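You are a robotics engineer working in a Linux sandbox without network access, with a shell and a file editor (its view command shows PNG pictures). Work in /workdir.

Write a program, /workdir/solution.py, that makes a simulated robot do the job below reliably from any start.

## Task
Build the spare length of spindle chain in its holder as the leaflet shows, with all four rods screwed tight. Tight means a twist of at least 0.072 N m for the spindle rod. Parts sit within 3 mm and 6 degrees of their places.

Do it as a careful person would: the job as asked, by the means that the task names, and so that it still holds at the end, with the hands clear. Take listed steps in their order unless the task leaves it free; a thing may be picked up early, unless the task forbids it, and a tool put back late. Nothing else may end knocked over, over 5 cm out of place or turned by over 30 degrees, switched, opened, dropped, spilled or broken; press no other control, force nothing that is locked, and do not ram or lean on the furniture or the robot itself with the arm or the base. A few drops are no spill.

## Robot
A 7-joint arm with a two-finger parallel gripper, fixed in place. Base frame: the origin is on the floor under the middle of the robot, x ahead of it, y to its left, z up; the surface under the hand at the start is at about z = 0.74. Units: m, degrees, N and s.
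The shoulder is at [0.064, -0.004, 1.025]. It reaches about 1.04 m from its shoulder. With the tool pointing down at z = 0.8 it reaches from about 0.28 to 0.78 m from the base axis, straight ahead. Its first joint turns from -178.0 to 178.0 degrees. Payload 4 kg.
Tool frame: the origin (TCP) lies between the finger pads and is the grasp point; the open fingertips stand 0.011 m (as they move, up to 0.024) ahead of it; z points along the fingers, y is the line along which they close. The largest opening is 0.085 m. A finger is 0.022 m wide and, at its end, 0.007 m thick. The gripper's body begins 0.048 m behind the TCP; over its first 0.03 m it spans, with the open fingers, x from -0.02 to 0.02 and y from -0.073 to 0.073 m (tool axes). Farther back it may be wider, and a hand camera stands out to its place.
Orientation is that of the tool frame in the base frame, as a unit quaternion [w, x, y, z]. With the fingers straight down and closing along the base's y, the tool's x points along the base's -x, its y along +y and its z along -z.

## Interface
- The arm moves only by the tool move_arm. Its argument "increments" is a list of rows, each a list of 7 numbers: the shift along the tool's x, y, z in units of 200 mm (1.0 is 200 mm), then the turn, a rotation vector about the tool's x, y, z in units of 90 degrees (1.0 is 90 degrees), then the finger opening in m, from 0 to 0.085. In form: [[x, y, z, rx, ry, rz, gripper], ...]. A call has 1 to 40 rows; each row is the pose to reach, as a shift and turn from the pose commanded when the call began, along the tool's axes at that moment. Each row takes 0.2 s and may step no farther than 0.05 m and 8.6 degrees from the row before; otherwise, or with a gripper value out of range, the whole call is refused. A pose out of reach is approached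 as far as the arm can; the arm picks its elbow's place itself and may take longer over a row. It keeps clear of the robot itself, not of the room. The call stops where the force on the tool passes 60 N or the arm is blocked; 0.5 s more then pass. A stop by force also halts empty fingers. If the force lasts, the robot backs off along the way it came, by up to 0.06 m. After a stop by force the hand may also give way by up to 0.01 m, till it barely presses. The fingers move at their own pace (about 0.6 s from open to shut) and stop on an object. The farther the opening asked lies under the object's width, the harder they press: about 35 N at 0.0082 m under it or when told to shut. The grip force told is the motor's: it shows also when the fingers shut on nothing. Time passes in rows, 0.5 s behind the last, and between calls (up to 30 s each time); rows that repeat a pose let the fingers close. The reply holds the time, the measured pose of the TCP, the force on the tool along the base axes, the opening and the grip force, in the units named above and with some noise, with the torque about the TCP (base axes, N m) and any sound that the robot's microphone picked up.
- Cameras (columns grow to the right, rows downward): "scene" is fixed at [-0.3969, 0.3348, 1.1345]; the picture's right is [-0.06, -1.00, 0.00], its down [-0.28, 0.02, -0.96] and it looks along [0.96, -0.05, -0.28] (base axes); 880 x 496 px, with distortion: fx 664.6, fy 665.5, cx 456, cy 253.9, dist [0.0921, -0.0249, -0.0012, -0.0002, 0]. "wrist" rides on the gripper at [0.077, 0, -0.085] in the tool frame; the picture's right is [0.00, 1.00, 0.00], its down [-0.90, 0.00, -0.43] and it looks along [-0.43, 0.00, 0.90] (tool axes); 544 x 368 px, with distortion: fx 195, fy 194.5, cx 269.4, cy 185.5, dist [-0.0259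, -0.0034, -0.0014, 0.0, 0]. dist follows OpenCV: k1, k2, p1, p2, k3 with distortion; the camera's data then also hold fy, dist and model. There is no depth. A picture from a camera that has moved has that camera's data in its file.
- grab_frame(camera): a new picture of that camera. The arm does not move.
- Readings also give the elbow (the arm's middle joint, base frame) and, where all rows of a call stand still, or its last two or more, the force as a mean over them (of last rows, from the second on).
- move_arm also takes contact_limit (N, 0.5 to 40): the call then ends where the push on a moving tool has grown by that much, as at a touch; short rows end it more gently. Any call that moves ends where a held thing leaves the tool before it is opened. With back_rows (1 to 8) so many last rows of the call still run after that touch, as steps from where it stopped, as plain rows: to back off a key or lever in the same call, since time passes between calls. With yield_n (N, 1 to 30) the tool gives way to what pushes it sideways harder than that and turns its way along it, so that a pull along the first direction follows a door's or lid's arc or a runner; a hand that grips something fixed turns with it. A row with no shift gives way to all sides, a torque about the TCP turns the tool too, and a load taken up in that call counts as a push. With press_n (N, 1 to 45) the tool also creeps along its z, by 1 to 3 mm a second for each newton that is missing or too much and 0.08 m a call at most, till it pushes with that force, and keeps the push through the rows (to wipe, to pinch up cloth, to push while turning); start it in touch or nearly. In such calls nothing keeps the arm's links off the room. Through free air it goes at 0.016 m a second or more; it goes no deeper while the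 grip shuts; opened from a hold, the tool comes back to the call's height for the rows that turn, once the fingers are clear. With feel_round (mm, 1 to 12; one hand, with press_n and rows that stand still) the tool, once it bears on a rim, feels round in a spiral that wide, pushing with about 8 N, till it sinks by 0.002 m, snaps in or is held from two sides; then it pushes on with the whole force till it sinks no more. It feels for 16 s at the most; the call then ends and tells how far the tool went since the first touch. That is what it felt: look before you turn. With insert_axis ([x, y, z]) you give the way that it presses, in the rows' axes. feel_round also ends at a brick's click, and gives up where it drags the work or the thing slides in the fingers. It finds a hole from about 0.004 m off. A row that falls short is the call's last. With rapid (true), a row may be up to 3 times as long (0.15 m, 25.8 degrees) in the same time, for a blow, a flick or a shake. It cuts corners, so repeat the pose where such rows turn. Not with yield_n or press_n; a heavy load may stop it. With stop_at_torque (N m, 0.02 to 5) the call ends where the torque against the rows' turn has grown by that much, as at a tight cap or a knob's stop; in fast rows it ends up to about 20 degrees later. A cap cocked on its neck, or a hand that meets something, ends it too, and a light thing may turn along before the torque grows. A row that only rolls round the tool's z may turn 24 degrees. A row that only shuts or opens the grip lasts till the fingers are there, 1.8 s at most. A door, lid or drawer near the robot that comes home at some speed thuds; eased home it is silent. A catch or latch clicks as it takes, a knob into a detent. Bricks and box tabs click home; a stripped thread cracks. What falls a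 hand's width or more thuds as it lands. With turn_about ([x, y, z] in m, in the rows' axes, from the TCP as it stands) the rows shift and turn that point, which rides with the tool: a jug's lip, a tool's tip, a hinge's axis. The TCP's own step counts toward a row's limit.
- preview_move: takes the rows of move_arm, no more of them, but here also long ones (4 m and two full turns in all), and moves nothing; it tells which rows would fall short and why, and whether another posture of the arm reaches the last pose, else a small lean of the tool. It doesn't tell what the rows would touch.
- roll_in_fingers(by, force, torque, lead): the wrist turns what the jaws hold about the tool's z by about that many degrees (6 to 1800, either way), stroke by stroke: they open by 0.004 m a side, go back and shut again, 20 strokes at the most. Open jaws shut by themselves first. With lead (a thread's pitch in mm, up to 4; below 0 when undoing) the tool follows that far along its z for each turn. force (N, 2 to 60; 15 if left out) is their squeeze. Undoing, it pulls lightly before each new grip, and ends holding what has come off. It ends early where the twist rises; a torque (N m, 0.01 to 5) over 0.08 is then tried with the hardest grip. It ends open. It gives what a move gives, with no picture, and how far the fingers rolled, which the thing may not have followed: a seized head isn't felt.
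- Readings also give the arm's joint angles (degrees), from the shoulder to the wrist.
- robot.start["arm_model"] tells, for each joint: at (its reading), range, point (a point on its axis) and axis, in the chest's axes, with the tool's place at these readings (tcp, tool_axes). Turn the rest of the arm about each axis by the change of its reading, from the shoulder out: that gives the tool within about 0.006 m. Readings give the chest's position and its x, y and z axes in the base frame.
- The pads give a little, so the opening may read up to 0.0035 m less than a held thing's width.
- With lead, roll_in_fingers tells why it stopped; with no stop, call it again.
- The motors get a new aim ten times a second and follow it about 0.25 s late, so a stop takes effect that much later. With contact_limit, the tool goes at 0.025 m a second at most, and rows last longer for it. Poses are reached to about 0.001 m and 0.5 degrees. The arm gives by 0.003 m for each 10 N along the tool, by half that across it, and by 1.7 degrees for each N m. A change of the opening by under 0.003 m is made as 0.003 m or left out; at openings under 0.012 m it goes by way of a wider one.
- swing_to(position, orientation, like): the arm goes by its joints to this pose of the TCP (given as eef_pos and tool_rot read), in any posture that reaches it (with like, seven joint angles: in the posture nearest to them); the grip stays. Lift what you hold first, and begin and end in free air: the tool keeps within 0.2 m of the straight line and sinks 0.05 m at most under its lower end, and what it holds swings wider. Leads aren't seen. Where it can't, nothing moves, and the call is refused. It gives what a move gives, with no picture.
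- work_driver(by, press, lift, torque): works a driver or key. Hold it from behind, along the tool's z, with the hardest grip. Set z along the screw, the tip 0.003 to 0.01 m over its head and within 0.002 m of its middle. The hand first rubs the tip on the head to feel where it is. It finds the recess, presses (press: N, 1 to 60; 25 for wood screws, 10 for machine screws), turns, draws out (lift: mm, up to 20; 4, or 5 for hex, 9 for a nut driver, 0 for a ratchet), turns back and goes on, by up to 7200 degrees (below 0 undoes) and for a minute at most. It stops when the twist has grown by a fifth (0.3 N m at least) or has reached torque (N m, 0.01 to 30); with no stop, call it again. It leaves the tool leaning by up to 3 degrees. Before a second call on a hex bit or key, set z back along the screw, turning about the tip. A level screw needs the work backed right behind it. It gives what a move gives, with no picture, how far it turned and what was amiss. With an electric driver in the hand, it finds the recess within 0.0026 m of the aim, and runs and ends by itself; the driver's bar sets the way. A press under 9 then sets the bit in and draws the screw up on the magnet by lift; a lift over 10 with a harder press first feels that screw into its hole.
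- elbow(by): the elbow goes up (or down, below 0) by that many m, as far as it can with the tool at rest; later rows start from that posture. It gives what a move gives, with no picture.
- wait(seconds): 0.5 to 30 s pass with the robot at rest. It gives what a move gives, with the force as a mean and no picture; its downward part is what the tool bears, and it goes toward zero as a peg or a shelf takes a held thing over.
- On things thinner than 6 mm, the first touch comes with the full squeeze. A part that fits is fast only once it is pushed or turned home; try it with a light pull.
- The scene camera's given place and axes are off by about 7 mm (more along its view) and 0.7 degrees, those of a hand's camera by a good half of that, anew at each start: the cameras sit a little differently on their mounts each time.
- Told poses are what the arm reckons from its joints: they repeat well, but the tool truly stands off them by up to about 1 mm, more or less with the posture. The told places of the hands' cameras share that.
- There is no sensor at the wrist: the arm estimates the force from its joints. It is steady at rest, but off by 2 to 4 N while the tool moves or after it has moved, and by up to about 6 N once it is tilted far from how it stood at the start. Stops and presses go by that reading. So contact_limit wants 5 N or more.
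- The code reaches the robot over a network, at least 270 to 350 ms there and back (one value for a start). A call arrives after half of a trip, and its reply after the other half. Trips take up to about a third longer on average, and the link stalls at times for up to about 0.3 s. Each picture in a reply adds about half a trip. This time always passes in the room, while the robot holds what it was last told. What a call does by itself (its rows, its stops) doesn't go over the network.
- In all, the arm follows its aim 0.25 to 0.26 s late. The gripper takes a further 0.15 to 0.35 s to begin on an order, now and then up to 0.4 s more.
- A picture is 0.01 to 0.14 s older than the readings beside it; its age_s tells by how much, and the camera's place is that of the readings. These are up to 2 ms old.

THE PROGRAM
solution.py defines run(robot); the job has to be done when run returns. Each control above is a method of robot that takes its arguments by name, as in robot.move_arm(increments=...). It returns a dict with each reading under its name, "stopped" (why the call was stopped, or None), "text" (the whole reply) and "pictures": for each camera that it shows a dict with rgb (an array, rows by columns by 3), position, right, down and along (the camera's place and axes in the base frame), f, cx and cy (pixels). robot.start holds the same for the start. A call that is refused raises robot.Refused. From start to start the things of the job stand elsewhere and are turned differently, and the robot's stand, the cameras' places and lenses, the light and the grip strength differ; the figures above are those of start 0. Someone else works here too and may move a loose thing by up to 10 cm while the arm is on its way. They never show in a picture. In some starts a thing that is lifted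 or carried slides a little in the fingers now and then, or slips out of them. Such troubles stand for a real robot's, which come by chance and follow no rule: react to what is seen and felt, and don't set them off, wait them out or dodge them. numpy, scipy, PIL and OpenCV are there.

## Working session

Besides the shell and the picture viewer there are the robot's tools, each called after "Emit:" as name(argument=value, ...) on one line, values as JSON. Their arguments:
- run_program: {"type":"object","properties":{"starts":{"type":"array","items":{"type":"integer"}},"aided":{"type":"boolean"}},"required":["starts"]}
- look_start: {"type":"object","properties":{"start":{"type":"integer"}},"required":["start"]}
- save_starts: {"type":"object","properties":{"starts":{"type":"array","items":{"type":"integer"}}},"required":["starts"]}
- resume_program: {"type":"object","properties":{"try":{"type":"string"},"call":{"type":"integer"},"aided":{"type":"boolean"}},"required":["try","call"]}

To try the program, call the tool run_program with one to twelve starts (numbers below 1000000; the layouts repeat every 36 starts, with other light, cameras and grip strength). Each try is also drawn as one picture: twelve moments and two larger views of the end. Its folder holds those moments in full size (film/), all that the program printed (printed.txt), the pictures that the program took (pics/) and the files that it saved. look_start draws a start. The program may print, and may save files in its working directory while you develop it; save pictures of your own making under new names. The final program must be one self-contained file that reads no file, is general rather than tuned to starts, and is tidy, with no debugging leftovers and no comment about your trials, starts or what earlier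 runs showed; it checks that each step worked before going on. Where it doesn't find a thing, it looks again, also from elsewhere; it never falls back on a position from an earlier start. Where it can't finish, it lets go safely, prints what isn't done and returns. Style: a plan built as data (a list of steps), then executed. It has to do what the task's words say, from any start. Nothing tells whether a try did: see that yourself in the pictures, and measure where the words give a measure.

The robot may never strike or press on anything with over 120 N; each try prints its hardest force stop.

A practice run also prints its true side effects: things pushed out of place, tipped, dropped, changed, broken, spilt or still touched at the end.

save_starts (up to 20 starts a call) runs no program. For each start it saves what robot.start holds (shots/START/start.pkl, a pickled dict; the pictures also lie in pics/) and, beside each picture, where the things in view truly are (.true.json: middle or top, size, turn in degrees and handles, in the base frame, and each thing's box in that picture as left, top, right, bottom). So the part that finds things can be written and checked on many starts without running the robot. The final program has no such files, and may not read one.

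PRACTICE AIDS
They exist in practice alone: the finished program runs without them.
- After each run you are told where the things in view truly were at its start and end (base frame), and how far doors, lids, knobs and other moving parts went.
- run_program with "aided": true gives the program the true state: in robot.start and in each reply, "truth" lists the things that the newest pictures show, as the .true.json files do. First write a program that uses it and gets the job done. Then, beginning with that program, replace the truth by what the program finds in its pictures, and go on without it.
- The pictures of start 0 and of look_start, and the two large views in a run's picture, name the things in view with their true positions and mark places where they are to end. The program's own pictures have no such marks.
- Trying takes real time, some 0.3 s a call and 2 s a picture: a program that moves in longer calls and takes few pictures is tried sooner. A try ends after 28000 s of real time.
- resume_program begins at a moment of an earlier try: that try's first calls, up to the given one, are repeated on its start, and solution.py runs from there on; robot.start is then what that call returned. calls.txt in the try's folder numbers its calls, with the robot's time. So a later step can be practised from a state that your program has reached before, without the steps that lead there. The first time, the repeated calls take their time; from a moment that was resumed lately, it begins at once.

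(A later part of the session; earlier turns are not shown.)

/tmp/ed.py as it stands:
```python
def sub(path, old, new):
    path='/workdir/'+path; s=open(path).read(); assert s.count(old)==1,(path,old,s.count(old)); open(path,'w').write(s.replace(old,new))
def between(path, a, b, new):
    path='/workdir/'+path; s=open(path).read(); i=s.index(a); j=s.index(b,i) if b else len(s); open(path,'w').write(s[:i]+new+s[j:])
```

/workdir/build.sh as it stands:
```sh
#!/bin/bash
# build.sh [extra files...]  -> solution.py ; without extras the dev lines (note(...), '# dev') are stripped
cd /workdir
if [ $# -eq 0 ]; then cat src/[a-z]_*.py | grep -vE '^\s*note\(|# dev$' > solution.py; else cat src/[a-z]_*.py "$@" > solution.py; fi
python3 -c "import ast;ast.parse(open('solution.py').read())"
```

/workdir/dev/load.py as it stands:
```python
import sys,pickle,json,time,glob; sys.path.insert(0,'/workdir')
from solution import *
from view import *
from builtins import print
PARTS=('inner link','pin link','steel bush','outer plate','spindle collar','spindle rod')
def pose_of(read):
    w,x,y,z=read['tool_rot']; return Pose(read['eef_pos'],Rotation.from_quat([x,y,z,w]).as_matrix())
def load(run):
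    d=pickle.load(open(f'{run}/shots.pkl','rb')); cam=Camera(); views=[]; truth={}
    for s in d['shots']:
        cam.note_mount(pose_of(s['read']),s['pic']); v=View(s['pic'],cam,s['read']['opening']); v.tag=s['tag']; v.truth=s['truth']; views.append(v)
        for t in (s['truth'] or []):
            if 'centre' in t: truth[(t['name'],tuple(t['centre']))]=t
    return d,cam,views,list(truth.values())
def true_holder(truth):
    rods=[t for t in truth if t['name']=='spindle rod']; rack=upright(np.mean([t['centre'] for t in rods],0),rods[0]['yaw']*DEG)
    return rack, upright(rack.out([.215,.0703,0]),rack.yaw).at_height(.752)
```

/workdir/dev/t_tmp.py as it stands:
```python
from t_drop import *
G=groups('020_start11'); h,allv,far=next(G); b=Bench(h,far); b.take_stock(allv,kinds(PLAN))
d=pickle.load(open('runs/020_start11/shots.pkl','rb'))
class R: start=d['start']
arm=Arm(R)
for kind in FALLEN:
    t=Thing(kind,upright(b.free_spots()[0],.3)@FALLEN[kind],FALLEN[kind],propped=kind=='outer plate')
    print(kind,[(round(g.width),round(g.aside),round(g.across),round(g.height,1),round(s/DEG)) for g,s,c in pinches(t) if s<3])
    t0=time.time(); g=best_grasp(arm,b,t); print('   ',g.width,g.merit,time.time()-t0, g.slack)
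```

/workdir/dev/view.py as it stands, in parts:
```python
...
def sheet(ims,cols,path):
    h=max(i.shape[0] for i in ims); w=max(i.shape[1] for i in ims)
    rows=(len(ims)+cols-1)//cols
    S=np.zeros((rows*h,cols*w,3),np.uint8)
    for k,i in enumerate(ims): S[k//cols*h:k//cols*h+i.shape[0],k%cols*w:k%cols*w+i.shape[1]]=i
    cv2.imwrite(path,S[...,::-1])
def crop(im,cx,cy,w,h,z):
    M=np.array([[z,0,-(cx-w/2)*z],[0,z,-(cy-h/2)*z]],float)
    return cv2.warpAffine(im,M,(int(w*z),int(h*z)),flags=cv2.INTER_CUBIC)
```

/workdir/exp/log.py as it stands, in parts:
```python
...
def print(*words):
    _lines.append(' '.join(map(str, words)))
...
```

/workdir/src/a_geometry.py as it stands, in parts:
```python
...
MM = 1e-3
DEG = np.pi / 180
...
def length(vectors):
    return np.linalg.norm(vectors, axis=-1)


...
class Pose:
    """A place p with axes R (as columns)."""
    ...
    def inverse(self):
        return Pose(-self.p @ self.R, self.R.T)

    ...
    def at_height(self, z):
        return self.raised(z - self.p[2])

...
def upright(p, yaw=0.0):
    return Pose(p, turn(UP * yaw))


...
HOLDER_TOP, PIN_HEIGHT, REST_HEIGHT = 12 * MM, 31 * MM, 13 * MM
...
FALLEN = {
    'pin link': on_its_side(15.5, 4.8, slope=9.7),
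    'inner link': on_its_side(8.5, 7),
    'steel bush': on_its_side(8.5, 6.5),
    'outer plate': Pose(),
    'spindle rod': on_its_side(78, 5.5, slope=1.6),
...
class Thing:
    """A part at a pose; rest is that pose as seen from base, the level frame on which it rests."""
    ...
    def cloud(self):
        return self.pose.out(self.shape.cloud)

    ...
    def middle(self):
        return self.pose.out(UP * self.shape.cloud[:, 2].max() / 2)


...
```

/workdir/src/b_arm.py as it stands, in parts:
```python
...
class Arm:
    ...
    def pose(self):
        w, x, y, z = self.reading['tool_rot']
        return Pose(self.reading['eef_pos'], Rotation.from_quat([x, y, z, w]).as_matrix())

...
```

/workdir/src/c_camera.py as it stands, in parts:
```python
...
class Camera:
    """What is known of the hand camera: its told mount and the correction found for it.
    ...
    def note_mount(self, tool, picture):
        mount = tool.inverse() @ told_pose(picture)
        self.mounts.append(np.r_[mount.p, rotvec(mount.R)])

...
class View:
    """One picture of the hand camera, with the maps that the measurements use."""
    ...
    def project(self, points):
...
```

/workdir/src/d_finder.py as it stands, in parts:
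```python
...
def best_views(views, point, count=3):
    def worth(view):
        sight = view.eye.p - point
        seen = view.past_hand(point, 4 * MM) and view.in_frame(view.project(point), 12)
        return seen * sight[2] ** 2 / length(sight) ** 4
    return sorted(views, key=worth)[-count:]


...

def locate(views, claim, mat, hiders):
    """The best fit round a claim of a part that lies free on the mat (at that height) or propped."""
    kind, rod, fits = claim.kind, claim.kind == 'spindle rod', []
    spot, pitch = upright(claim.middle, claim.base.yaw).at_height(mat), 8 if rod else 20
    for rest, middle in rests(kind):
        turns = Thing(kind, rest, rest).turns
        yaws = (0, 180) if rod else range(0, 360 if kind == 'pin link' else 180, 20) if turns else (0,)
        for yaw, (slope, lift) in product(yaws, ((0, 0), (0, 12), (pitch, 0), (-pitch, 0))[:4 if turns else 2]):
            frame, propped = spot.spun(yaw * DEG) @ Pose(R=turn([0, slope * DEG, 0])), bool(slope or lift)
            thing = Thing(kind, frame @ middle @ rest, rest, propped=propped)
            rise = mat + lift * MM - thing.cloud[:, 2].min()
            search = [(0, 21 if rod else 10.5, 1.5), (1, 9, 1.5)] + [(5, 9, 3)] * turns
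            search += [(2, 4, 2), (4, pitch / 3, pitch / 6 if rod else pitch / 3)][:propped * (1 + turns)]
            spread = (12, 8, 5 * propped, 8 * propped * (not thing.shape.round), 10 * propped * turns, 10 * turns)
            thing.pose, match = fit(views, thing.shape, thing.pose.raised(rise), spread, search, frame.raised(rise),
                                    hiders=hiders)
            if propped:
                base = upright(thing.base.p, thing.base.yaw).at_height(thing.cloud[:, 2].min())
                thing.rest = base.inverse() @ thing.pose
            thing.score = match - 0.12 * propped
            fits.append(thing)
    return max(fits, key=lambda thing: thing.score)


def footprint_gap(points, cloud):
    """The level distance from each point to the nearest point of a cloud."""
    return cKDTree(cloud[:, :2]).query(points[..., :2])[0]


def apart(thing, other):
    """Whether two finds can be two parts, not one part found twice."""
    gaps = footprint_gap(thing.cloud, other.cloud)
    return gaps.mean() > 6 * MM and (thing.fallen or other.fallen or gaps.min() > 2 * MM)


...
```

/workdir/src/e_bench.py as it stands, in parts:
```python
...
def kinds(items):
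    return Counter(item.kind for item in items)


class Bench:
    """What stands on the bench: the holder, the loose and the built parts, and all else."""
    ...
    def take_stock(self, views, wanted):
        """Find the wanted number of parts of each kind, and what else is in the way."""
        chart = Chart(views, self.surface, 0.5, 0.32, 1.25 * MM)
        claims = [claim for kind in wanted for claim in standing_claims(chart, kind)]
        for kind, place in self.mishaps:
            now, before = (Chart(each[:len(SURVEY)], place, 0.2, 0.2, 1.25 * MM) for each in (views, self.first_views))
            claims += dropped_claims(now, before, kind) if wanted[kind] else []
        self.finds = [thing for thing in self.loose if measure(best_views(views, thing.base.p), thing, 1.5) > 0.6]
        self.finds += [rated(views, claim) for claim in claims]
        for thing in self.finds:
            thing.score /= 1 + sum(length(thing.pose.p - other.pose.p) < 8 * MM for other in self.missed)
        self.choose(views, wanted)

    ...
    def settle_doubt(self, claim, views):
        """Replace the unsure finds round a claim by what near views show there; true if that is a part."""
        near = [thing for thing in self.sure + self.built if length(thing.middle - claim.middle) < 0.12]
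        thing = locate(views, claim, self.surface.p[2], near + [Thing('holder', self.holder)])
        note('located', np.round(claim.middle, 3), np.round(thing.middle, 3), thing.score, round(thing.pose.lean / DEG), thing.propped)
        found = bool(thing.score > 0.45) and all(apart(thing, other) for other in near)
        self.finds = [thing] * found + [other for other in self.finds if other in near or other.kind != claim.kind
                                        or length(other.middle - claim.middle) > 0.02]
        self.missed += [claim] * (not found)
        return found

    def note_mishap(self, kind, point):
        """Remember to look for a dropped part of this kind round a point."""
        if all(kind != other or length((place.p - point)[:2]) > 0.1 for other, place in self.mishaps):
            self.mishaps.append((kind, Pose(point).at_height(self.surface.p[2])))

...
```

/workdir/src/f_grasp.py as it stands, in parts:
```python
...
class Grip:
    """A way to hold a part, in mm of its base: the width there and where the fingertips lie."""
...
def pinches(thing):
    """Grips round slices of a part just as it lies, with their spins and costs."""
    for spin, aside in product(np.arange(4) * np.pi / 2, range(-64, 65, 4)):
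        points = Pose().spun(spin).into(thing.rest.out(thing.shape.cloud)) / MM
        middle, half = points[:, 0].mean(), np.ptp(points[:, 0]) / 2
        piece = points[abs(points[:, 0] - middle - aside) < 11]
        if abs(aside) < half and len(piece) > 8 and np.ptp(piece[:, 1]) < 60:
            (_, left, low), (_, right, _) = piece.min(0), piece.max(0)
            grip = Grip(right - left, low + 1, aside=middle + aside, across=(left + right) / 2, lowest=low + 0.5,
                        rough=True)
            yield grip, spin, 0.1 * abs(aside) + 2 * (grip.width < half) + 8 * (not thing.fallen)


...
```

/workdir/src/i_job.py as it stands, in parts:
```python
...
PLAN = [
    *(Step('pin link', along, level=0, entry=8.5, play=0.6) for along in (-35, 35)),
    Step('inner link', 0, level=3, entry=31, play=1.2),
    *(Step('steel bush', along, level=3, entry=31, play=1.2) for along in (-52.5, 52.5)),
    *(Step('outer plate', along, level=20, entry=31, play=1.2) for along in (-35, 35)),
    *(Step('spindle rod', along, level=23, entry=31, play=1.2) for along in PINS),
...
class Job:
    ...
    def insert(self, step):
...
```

```bash
cd /workdir; f(){ grep -vE "^   [0-9]* (load|press|dropped|stock \[)" runs/$1/log.txt | sed 's/np.float64//g' | cut -c1-150 | awk "/STEP $2/{s=1} /STEP $3/{s=0} s"; }; f 023_start3710 "outer" "spindle rod"; f 023_start3646 "pin" "outer" | head -22; f 023_start3685 steel "spindle col" | head -24; f 023_start3685 inner pin
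```

```text
 370 STEP outer plate
   372 look [0.6 -0.5 0.0|0.0 0.0 -0.0] 0.8337 49 0 12 -17
   377 reach False [-0.1 -0.1 0.4|-0.2 -0.1 -0.3] 2.018
   378 grip 0.0492 39.5
   402 stock True [([0.234, -0.182, 0.753], 0.23, 0, 0), ([0.802, 0.286, 0.753], 0.17, 0, 0)]
   416 located [0.522 0.153 0.742] [0.524 0.15  0.742] 0.5261 0 False
   418 look [-0.0 -1.0 0.0|0.0 0.0 1.4] 0.5173 48.73 32 -12 -108
   423 reach True [0.7 0.0 -0.9|-0.0 0.1 -0.1] 1.699
   425 grip 0.0377 1.2
outer plate: the fingers missed the outer plate
  ! 430 swing_to None [] [-2.4, 0.9, -22.0, 89.1, 0.2, 90.3, 0.1]
   476 stock True []
   490 located [0.534 0.11  0.742] [0.542 0.102 0.751] 0.6876 22 True
outer plate: not found
   508 stock True [([0.542, 0.102, 0.742], 0.69, 0, 1), ([0.234, -0.182, 0.753], 0.21, 0, 0)]
   519 located [0.542 0.101 0.751] [0.542 0.102 0.751] 0.7463 20 True
   522 look [0.4 0.4 0.0|-0.0 0.0 0.1] 0.8257 14.31 0 6 76
   524 reach True [0.3 0.7 3.6|0.0 0.2 0.0] 0.3626
   526 grip 0.0141 39.6
  ! 527 move_arm stopped in row 2: the held thing left the tool; the commanded pose is now the measured one [] [-2.4, 41.8, -18.8, 95.8, 17.6, 45.2, 6
outer plate: the part slipped out of the fingers
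   575 stock True []
   589 located [0.516 0.14  0.742] [0.526 0.146 0.755] 0.438 22 True
   596 located [0.526 0.112 0.742] [0.536 0.109 0.742] 0.354 0 False
   603 located [0.569 0.134 0.742] [0.569 0.14  0.742] 0.3577 0 False
outer plate: not found
outer plate LOST
 260 STEP pin link
   262 look [0.0 0.5 0.0|0.0 0.0 -0.4] 0.9193 41 0 12 -40
   267 reach False [-0.1 0.5 0.6|0.1 -0.1 -0.2] 1.599
   268 grip 0.041 41.7
  ! 273 move_arm None ['out of reach, approached as far as the arm can: row 6 (row 6: joint 4 at its end (1 is at the shoulder); short by 0.002 m and 
  ! 280 swing_to None [] [18.7, 0.6, -15.4, 89.4, 0.2, 90.2, 0.2]
   296 stock True [([0.479, 0.104, 0.74], 0.94, 0, 0), ([0.422, 0.222, 0.74], 0.55, 1, 0)]
   310 located [0.422 0.222 0.745] [0.421 0.221 0.745] 0.5974 80 False
   313 look [-0.3 0.2 0.9|-0.0 0.6 -0.1] 0.5752 28.37 0 11 67
   317 reach True [0.1 0.5 2.2|-0.0 0.0 -0.0] 0.9926
   319 grip 0.0164 0
pin link: the fingers missed the pin link
   368 stock True [([0.479, 0.105, 0.74], 0.94, 0, 0), ([0.428, 0.222, 0.74], 0.64, 1, 0)]
   382 located [0.428 0.222 0.745] [0.427 0.222 0.745] 0.6052 80 False
   384 look [0.5 0.1 0.4|-0.0 -0.1 0.0] 0.6047 28.37 0 7 -113
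   389 reach True [0.1 -0.6 2.0|0.1 0.1 0.1] 0.9926
   391 grip 0.0164 0.1
pin link: the fingers missed the pin link
   410 stock True [([0.48, 0.104, 0.74], 0.94, 0, 0), ([0.434, 0.223, 0.74], 0.62, 1, 0)]
   421 located [0.434 0.223 0.745] [0.434 0.222 0.745] 0.5415 80 False
   424 look [-0.7 0.1 0.8|-0.0 0.1 -0.0] 0.5061 5.316 20 0 65
   429 reach True [0.2 -0.2 0.7|0.0 0.0 0.2] -0.02797
 29 STEP steel bush
   31 look [0.5 -0.3 0.0|0.0 0.0 0.0] 0.7273 13 0 12 -38
   33 reach False [0.2 -0.3 0.4|-0.1 -0.2 -0.2] 0.3052
   34 grip 0.012 34.7
   60 stock True [([0.503, 0.265, 0.74], 0.52, 0, 0), ([0.574, 0.238, 0.74], 0.46, 1, 0)]
   75 located [0.574 0.238 0.747] [0.573 0.238 0.749] 0.5494 78 True
   77 look [-1.0 0.3 1.4|-0.1 1.9 -0.4] 0.6519 12.86 0 6 -53
   82 reach True [0.1 -0.1 2.1|-0.2 0.1 -0.2] 0.2991
   84 grip 0.012 34.9
   87 put [0.60917731 0.38023394 0.76486048] [0.9 0.0 -0.1|0.1 -0.3 0.1] 0 -50
steel bush: the steel bush has been moved to open mat and has to be found again
   138 stock True [([0.503, 0.265, 0.74], 0.52, 0, 0), ([0.601, 0.383, 0.74], 0.48, 1, 0)]
   153 located [0.601 0.383 0.747] [0.601 0.382 0.747] 0.5757 83 True
   155 look [-1.3 -0.1 0.3|-0.6 5.0 -0.6] 0.5576 12.96 0 11 -48
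   160 reach True [-0.0 0.5 1.6|0.0 -0.0 -0.2] 0.3034
   162 grip 0.012 34.7
   165 put [0.60039623 0.36080623 0.76571496] [-0.0 -0.6 0.6|0.1 0.0 0.0] 0 -4
steel bush: the steel bush has been moved to open mat and has to be found again
   186 stock True [([0.503, 0.265, 0.74], 0.52, 0, 0), ([0.6, 0.362, 0.74], 0.35, 1, 0)]
   201 located [0.6   0.362 0.747] [0.601 0.361 0.747] 0.6021 90 False
   203 look [2.9 0.0 -0.6|0.0 -6.5 -0.0] 0.5593 12.75 0 12 -9
   206 reach True [-0.1 -0.6 1.9|-0.1 0.1 0.1] 0.2943
   208 grip 0.012 35
   211 put [0.58872334 0.37104856 0.76522681] [-0.0 0.7 0.3|0.1 -0.1 -0.2] 0 -50
 335 STEP inner link
   337 look [0.0 0.0 0.0|0.0 0.0 -0.0] 0 14 0 12 -2
set-up failed inner link the inner link is no longer where it was
   355 stock False [([0.428, 0.255, 0.74], 0.85, 0, 0)]
```

```bash
cd /workdir; python3 - <<'E'
import sys; sys.path.insert(0,'/tmp')
from ed import *
between('src/d_finder.py',"            if propped:\n                base = upright","def footprint_gap",'''            thing.score = (match - 0.1 * propped) * all(apart(thing, other) for other in others)
            fits.append(thing)
    thing = max(fits, key=lambda thing: thing.score)
    base = upright(thing.base.p, thing.base.yaw)
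    if thing.propped and thing.middle[2] < mat + Thing(kind, thing.rest).middle[2] + 4.5 * MM:
        thing.pose, thing.propped = base.at_height(mat) @ thing.rest, False
    elif thing.propped:
        thing.rest = base.at_height(thing.cloud[:, 2].min()).inverse() @ thing.pose
    return thing


''')
sub('src/d_finder.py',"def locate(views, claim, mat, hiders):\n    \"\"\"The best fit round a claim of a part that lies free on the mat (at that height) or propped.\"\"\"\n","def locate(views, claim, holder, others):\n    \"\"\"The best fit round a claim of a part that lies free on the mat or is propped on something.\"\"\"\n    mat, hiders = holder.p[2] - HOLDER_TOP, others + [Thing('holder', holder)]\n")
sub('src/e_bench.py',"locate(views, claim, self.surface.p[2], near + [Thing('holder', self.holder)])","locate(views, claim, self.holder, near)")
sub('src/e_bench.py',"bool(thing.score > 0.45) and all(apart(thing, other) for other in near)","bool(thing.score > 0.45)")
between('src/f_grasp.py',"        piece = points[abs(","            grip = Grip(right - left","""        piece, core = (points[abs(points[:, 0] - middle - aside) < reach] for reach in (11, 6))
        if abs(aside) < half and len(core) > 8 and np.ptp(piece[:, 1]) < min(60, np.ptp(core[:, 1]) + 1):
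            (_, left, low), (_, right, _) = piece.min(0), piece.max(0)
""")
E
./build.sh exp/log.py exp/drops.py; cd dev; python3 t_tmp.py | grep -v "^    " | sed 's/np.float64//g' | cut -c1-330; grep -E "put|STEP|inner link|located" runs/023_start3607/log.txt | head -24 | cut -c1-140; cat > t_tmp2.py <<'E'
from t_rod import *
r='runs/023_start3607'; d=pickle.load(open(r+'/shots.pkl','rb')); c,p,R=pickle.load(open(r+'/cal.pkl','rb')); cam=Camera(); cam.correction=c; h=Pose(p,R)
for s in d['shots']: cam.note_mount(pose_of(s['read']),s['pic'])
print([s['n'] for s in d['shots']][-5:])
ims=[]
for n,pt in ((378,[.326,.342,.75]),(454,[.326,.342,.75]),(749,[.336,.284,.741])):
    V=[View(s['pic'],cam,s['read']['opening']) for s in d['shots'] if s['n']<=n][-8:]
    for v in best_views(V,np.array(pt),2):
        x,y=v.project(np.array(pt)); ims.append(crop(v.rgb,int(x),int(y),100,80,4))
sheet(ims,3,'pics/a.png')
E
python3 t_tmp2.py
```

```text
 30 STEP steel bush
   76 located [0.322 0.648 0.747] [0.322 0.647 0.747] 0.4375 90 False
   83 located [0.036 0.476 0.749] [0.038 0.469 0.742] 0.4979 58 True
   155 located [0.32  0.648 0.749] [0.322 0.647 0.747] 0.475 90 False
   164 put [0.31125775 0.35423774 0.76471618] [-1.4 0.1 -0.6|-0.2 -0.1 0.1] 50 -100
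   198 located [0.337 0.327 0.749] [0.337 0.327 0.747] 0.5949 90 False
   211 put [0.45312892 0.50520864 0.76492026] [-0.8 -0.4 0.6|0.2 -0.1 0.0] 50 -37
   223 put [0.47269362 0.5103193  0.77110024] [-0.0 -0.4 0.0|-0.0 0.1 0.0] 0 -6
 226 STEP spindle collar
   268 put [0.52597091 0.45041042 0.77259973] [-0.1 0.2 0.1|-0.1 0.0 -0.1] 10 1
 271 STEP inner link
   321 located [0.238 0.433 0.748] [0.239 0.432 0.748] 0.7212 90 False
   330 put [0.31349189 0.35191175 0.76253662] [-0.5 0.1 0.2|0.0 -0.1 -0.1] 50 -99
   344 put [0.32963682 0.34830547 0.76869935] [0.2 0.1 -0.2|0.1 0.0 0.0] 20 7
inner link RECOVERED
 347 STEP pin link
   392 located [0.433 0.333 0.745] [0.422 0.329 0.756] 0.5587 0 False
   399 located [0.336 0.336 0.745] [0.328 0.342 0.766] 0.3056 2 True
   406 located [0.448 0.301 0.745] [0.454 0.308 0.745] 0.2453 80 False
   465 located [0.433 0.331 0.745] [0.422 0.329 0.756] 0.5508 0 False
   472 located [0.326 0.343 0.756] [0.326 0.34  0.773] 0.512 8 True
   506 located [0.326 0.341 0.773] [0.325 0.341 0.772] 0.5564 6 True
   518 put [0.28944336 0.34081478 0.75856658] [-0.4 0.3 -14.2|0.0 0.0 0.0] 0 4
   580 located [0.433 0.332 0.745] [0.422 0.329 0.756] 0.5978 0 False
[789, 791, 793, 795, 797]Traceback (most recent call last):
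  File "/workdir/dev/t_tmp.py", line 2, in <module>
    G=groups('020_start11'); h,allv,far=next(G); b=Bench(h,far); b.take_stock(allv,kinds(PLAN))
      ^^^^^^
NameError: name 'groups' is not defined. Did you mean: 'grasps'?
```

View /workdir/dev/pics/a.png

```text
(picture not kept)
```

```bash
cd /workdir/dev; cat > t_tmp2.py <<'E'
from t_rod import *
r='runs/023_start3607'; d=pickle.load(open(r+'/shots.pkl','rb')); c,p,R=pickle.load(open(r+'/cal.pkl','rb')); cam=Camera(); cam.correction=c; h=Pose(p,R)
for s in d['shots']: cam.note_mount(pose_of(s['read']),s['pic'])
first=[View(s['pic'],cam,s['read']['opening']) for s in d['shots'] if s['tag']==''][1:9]
n,k,pt,kind={'a':(454,23,[.326,.342,.75],'pin link'),'b':(749,8,[.336,.284,.741],'outer plate')}[sys.argv[1]]
V=[View(s['pic'],cam,s['read']['opening']) for s in d['shots'] if s['n']<=n][-k:]
b=Bench(h,first); b.note_mishap(kind,[.397,.24,0]); b.take_stock(V,kinds(PLAN))
for t in b.finds:
    if length((t.middle-pt)[:2])<.03: print(n,t.kind,np.round(t.middle,3),round(t.score,2),t.lying,round(t.pose.yaw/DEG),t in b.loose)
print([(t.kind,round(float(t.score),2)) for t in b.loose])
E
(python3 t_tmp2.py a > /tmp/a.txt & python3 t_tmp2.py b > /tmp/b.txt; wait); cat /tmp/a.txt /tmp/b.txt
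```

```text
454 inner link [0.325 0.342 0.749] 0.82 False 59 True
454 pin link [0.326 0.343 0.756] 0.43 False 54 False
454 steel bush [0.334 0.358 0.749] 0.39 False 0 False
454 pin link [0.317 0.349 0.745] 0.1 True -121 False
454 steel bush [0.316 0.326 0.749] 0.1 False 0 False
454 pin link [0.332 0.339 0.745] 0.08 True 58 False
454 pin link [0.347 0.349 0.756] 0.05 False 148 False
[('spindle rod', 0.97), ('spindle rod', 0.96), ('spindle rod', 0.95), ('spindle rod', 0.95), ('spindle collar', 0.91), ('spindle collar', 0.89), ('spindle collar', 0.89), ('spindle collar', 0.88), ('inner link', 0.82), ('steel bush', 0.63), ('steel bush', 0.62), ('pin link', 0.59), ('outer plate', 0.55), ('outer plate', 0.47), ('pin link', 0.47)]
749 inner link [0.333 0.287 0.749] 0.52 False -46 False
749 outer plate [0.335 0.284 0.742] 0.49 False 134 True
749 inner link [0.337 0.283 0.749] 0.49 False -46 False
749 pin link [0.328 0.291 0.756] 0.44 False 133 False
749 steel bush [0.325 0.297 0.749] 0.23 False 0 False
[('spindle collar', 0.95), ('spindle rod', 0.91), ('spindle collar', 0.91), ('spindle collar', 0.9), ('spindle collar', 0.9), ('spindle rod', 0.89), ('spindle rod', 0.87), ('spindle rod', 0.84), ('inner link', 0.83), ('outer plate', 0.69), ('steel bush', 0.6), ('steel bush', 0.58), ('pin link', 0.53), ('outer plate', 0.49)]
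```

```bash
cd /workdir; python3 - <<'E'
import sys; sys.path.insert(0,'/tmp')
from ed import *
sub('src/e_bench.py',"""            thing.score /= 1 + sum(length(thing.pose.p - other.pose.p) < 8 * MM for other in self.missed)
""","""            thing.score /= 1 + sum(other.kind == thing.kind and length(thing.middle - other.middle) < 8 * MM
                                   for other in self.missed)
""")
E
./build.sh exp/log.py; cd dev; python3 - <<'E'
from load import *
for kind in FALLEN:
    t=Thing(kind,FALLEN[kind],FALLEN[kind],propped=kind=='outer plate')
    print(kind,Counter((round(g.width),round(s/DEG)) for g,s,c in pinches(t) if s<3))
import random; random.seed(5)
print([36*random.randrange(200,27000)+l for l in (2, 24, 11, 13, 33, 34, 21, 0, 3, 5, 8, 10)])
E
cp -r ../src ../backup/src_v5
```

```text
pin link Counter({(32, 90): 8, (41, 0): 4, (49, 0): 3, (5, 90): 1})
inner link Counter({(17, 90): 13, (49, 0): 5})
steel bush Counter({(13, 0): 5, (17, 90): 3})
outer plate Counter({(14, 0): 13, (49, 90): 3})
spindle rod Counter({(10, 0): 17, (14, 0): 7, (6, 0): 6})
spindle collar Counter({(20, 0): 5, (22, 90): 5})
[741998, 308544, 882227, 430141, 945249, 821698, 880005, 776340, 632451, 41405, 556460, 922546]
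```

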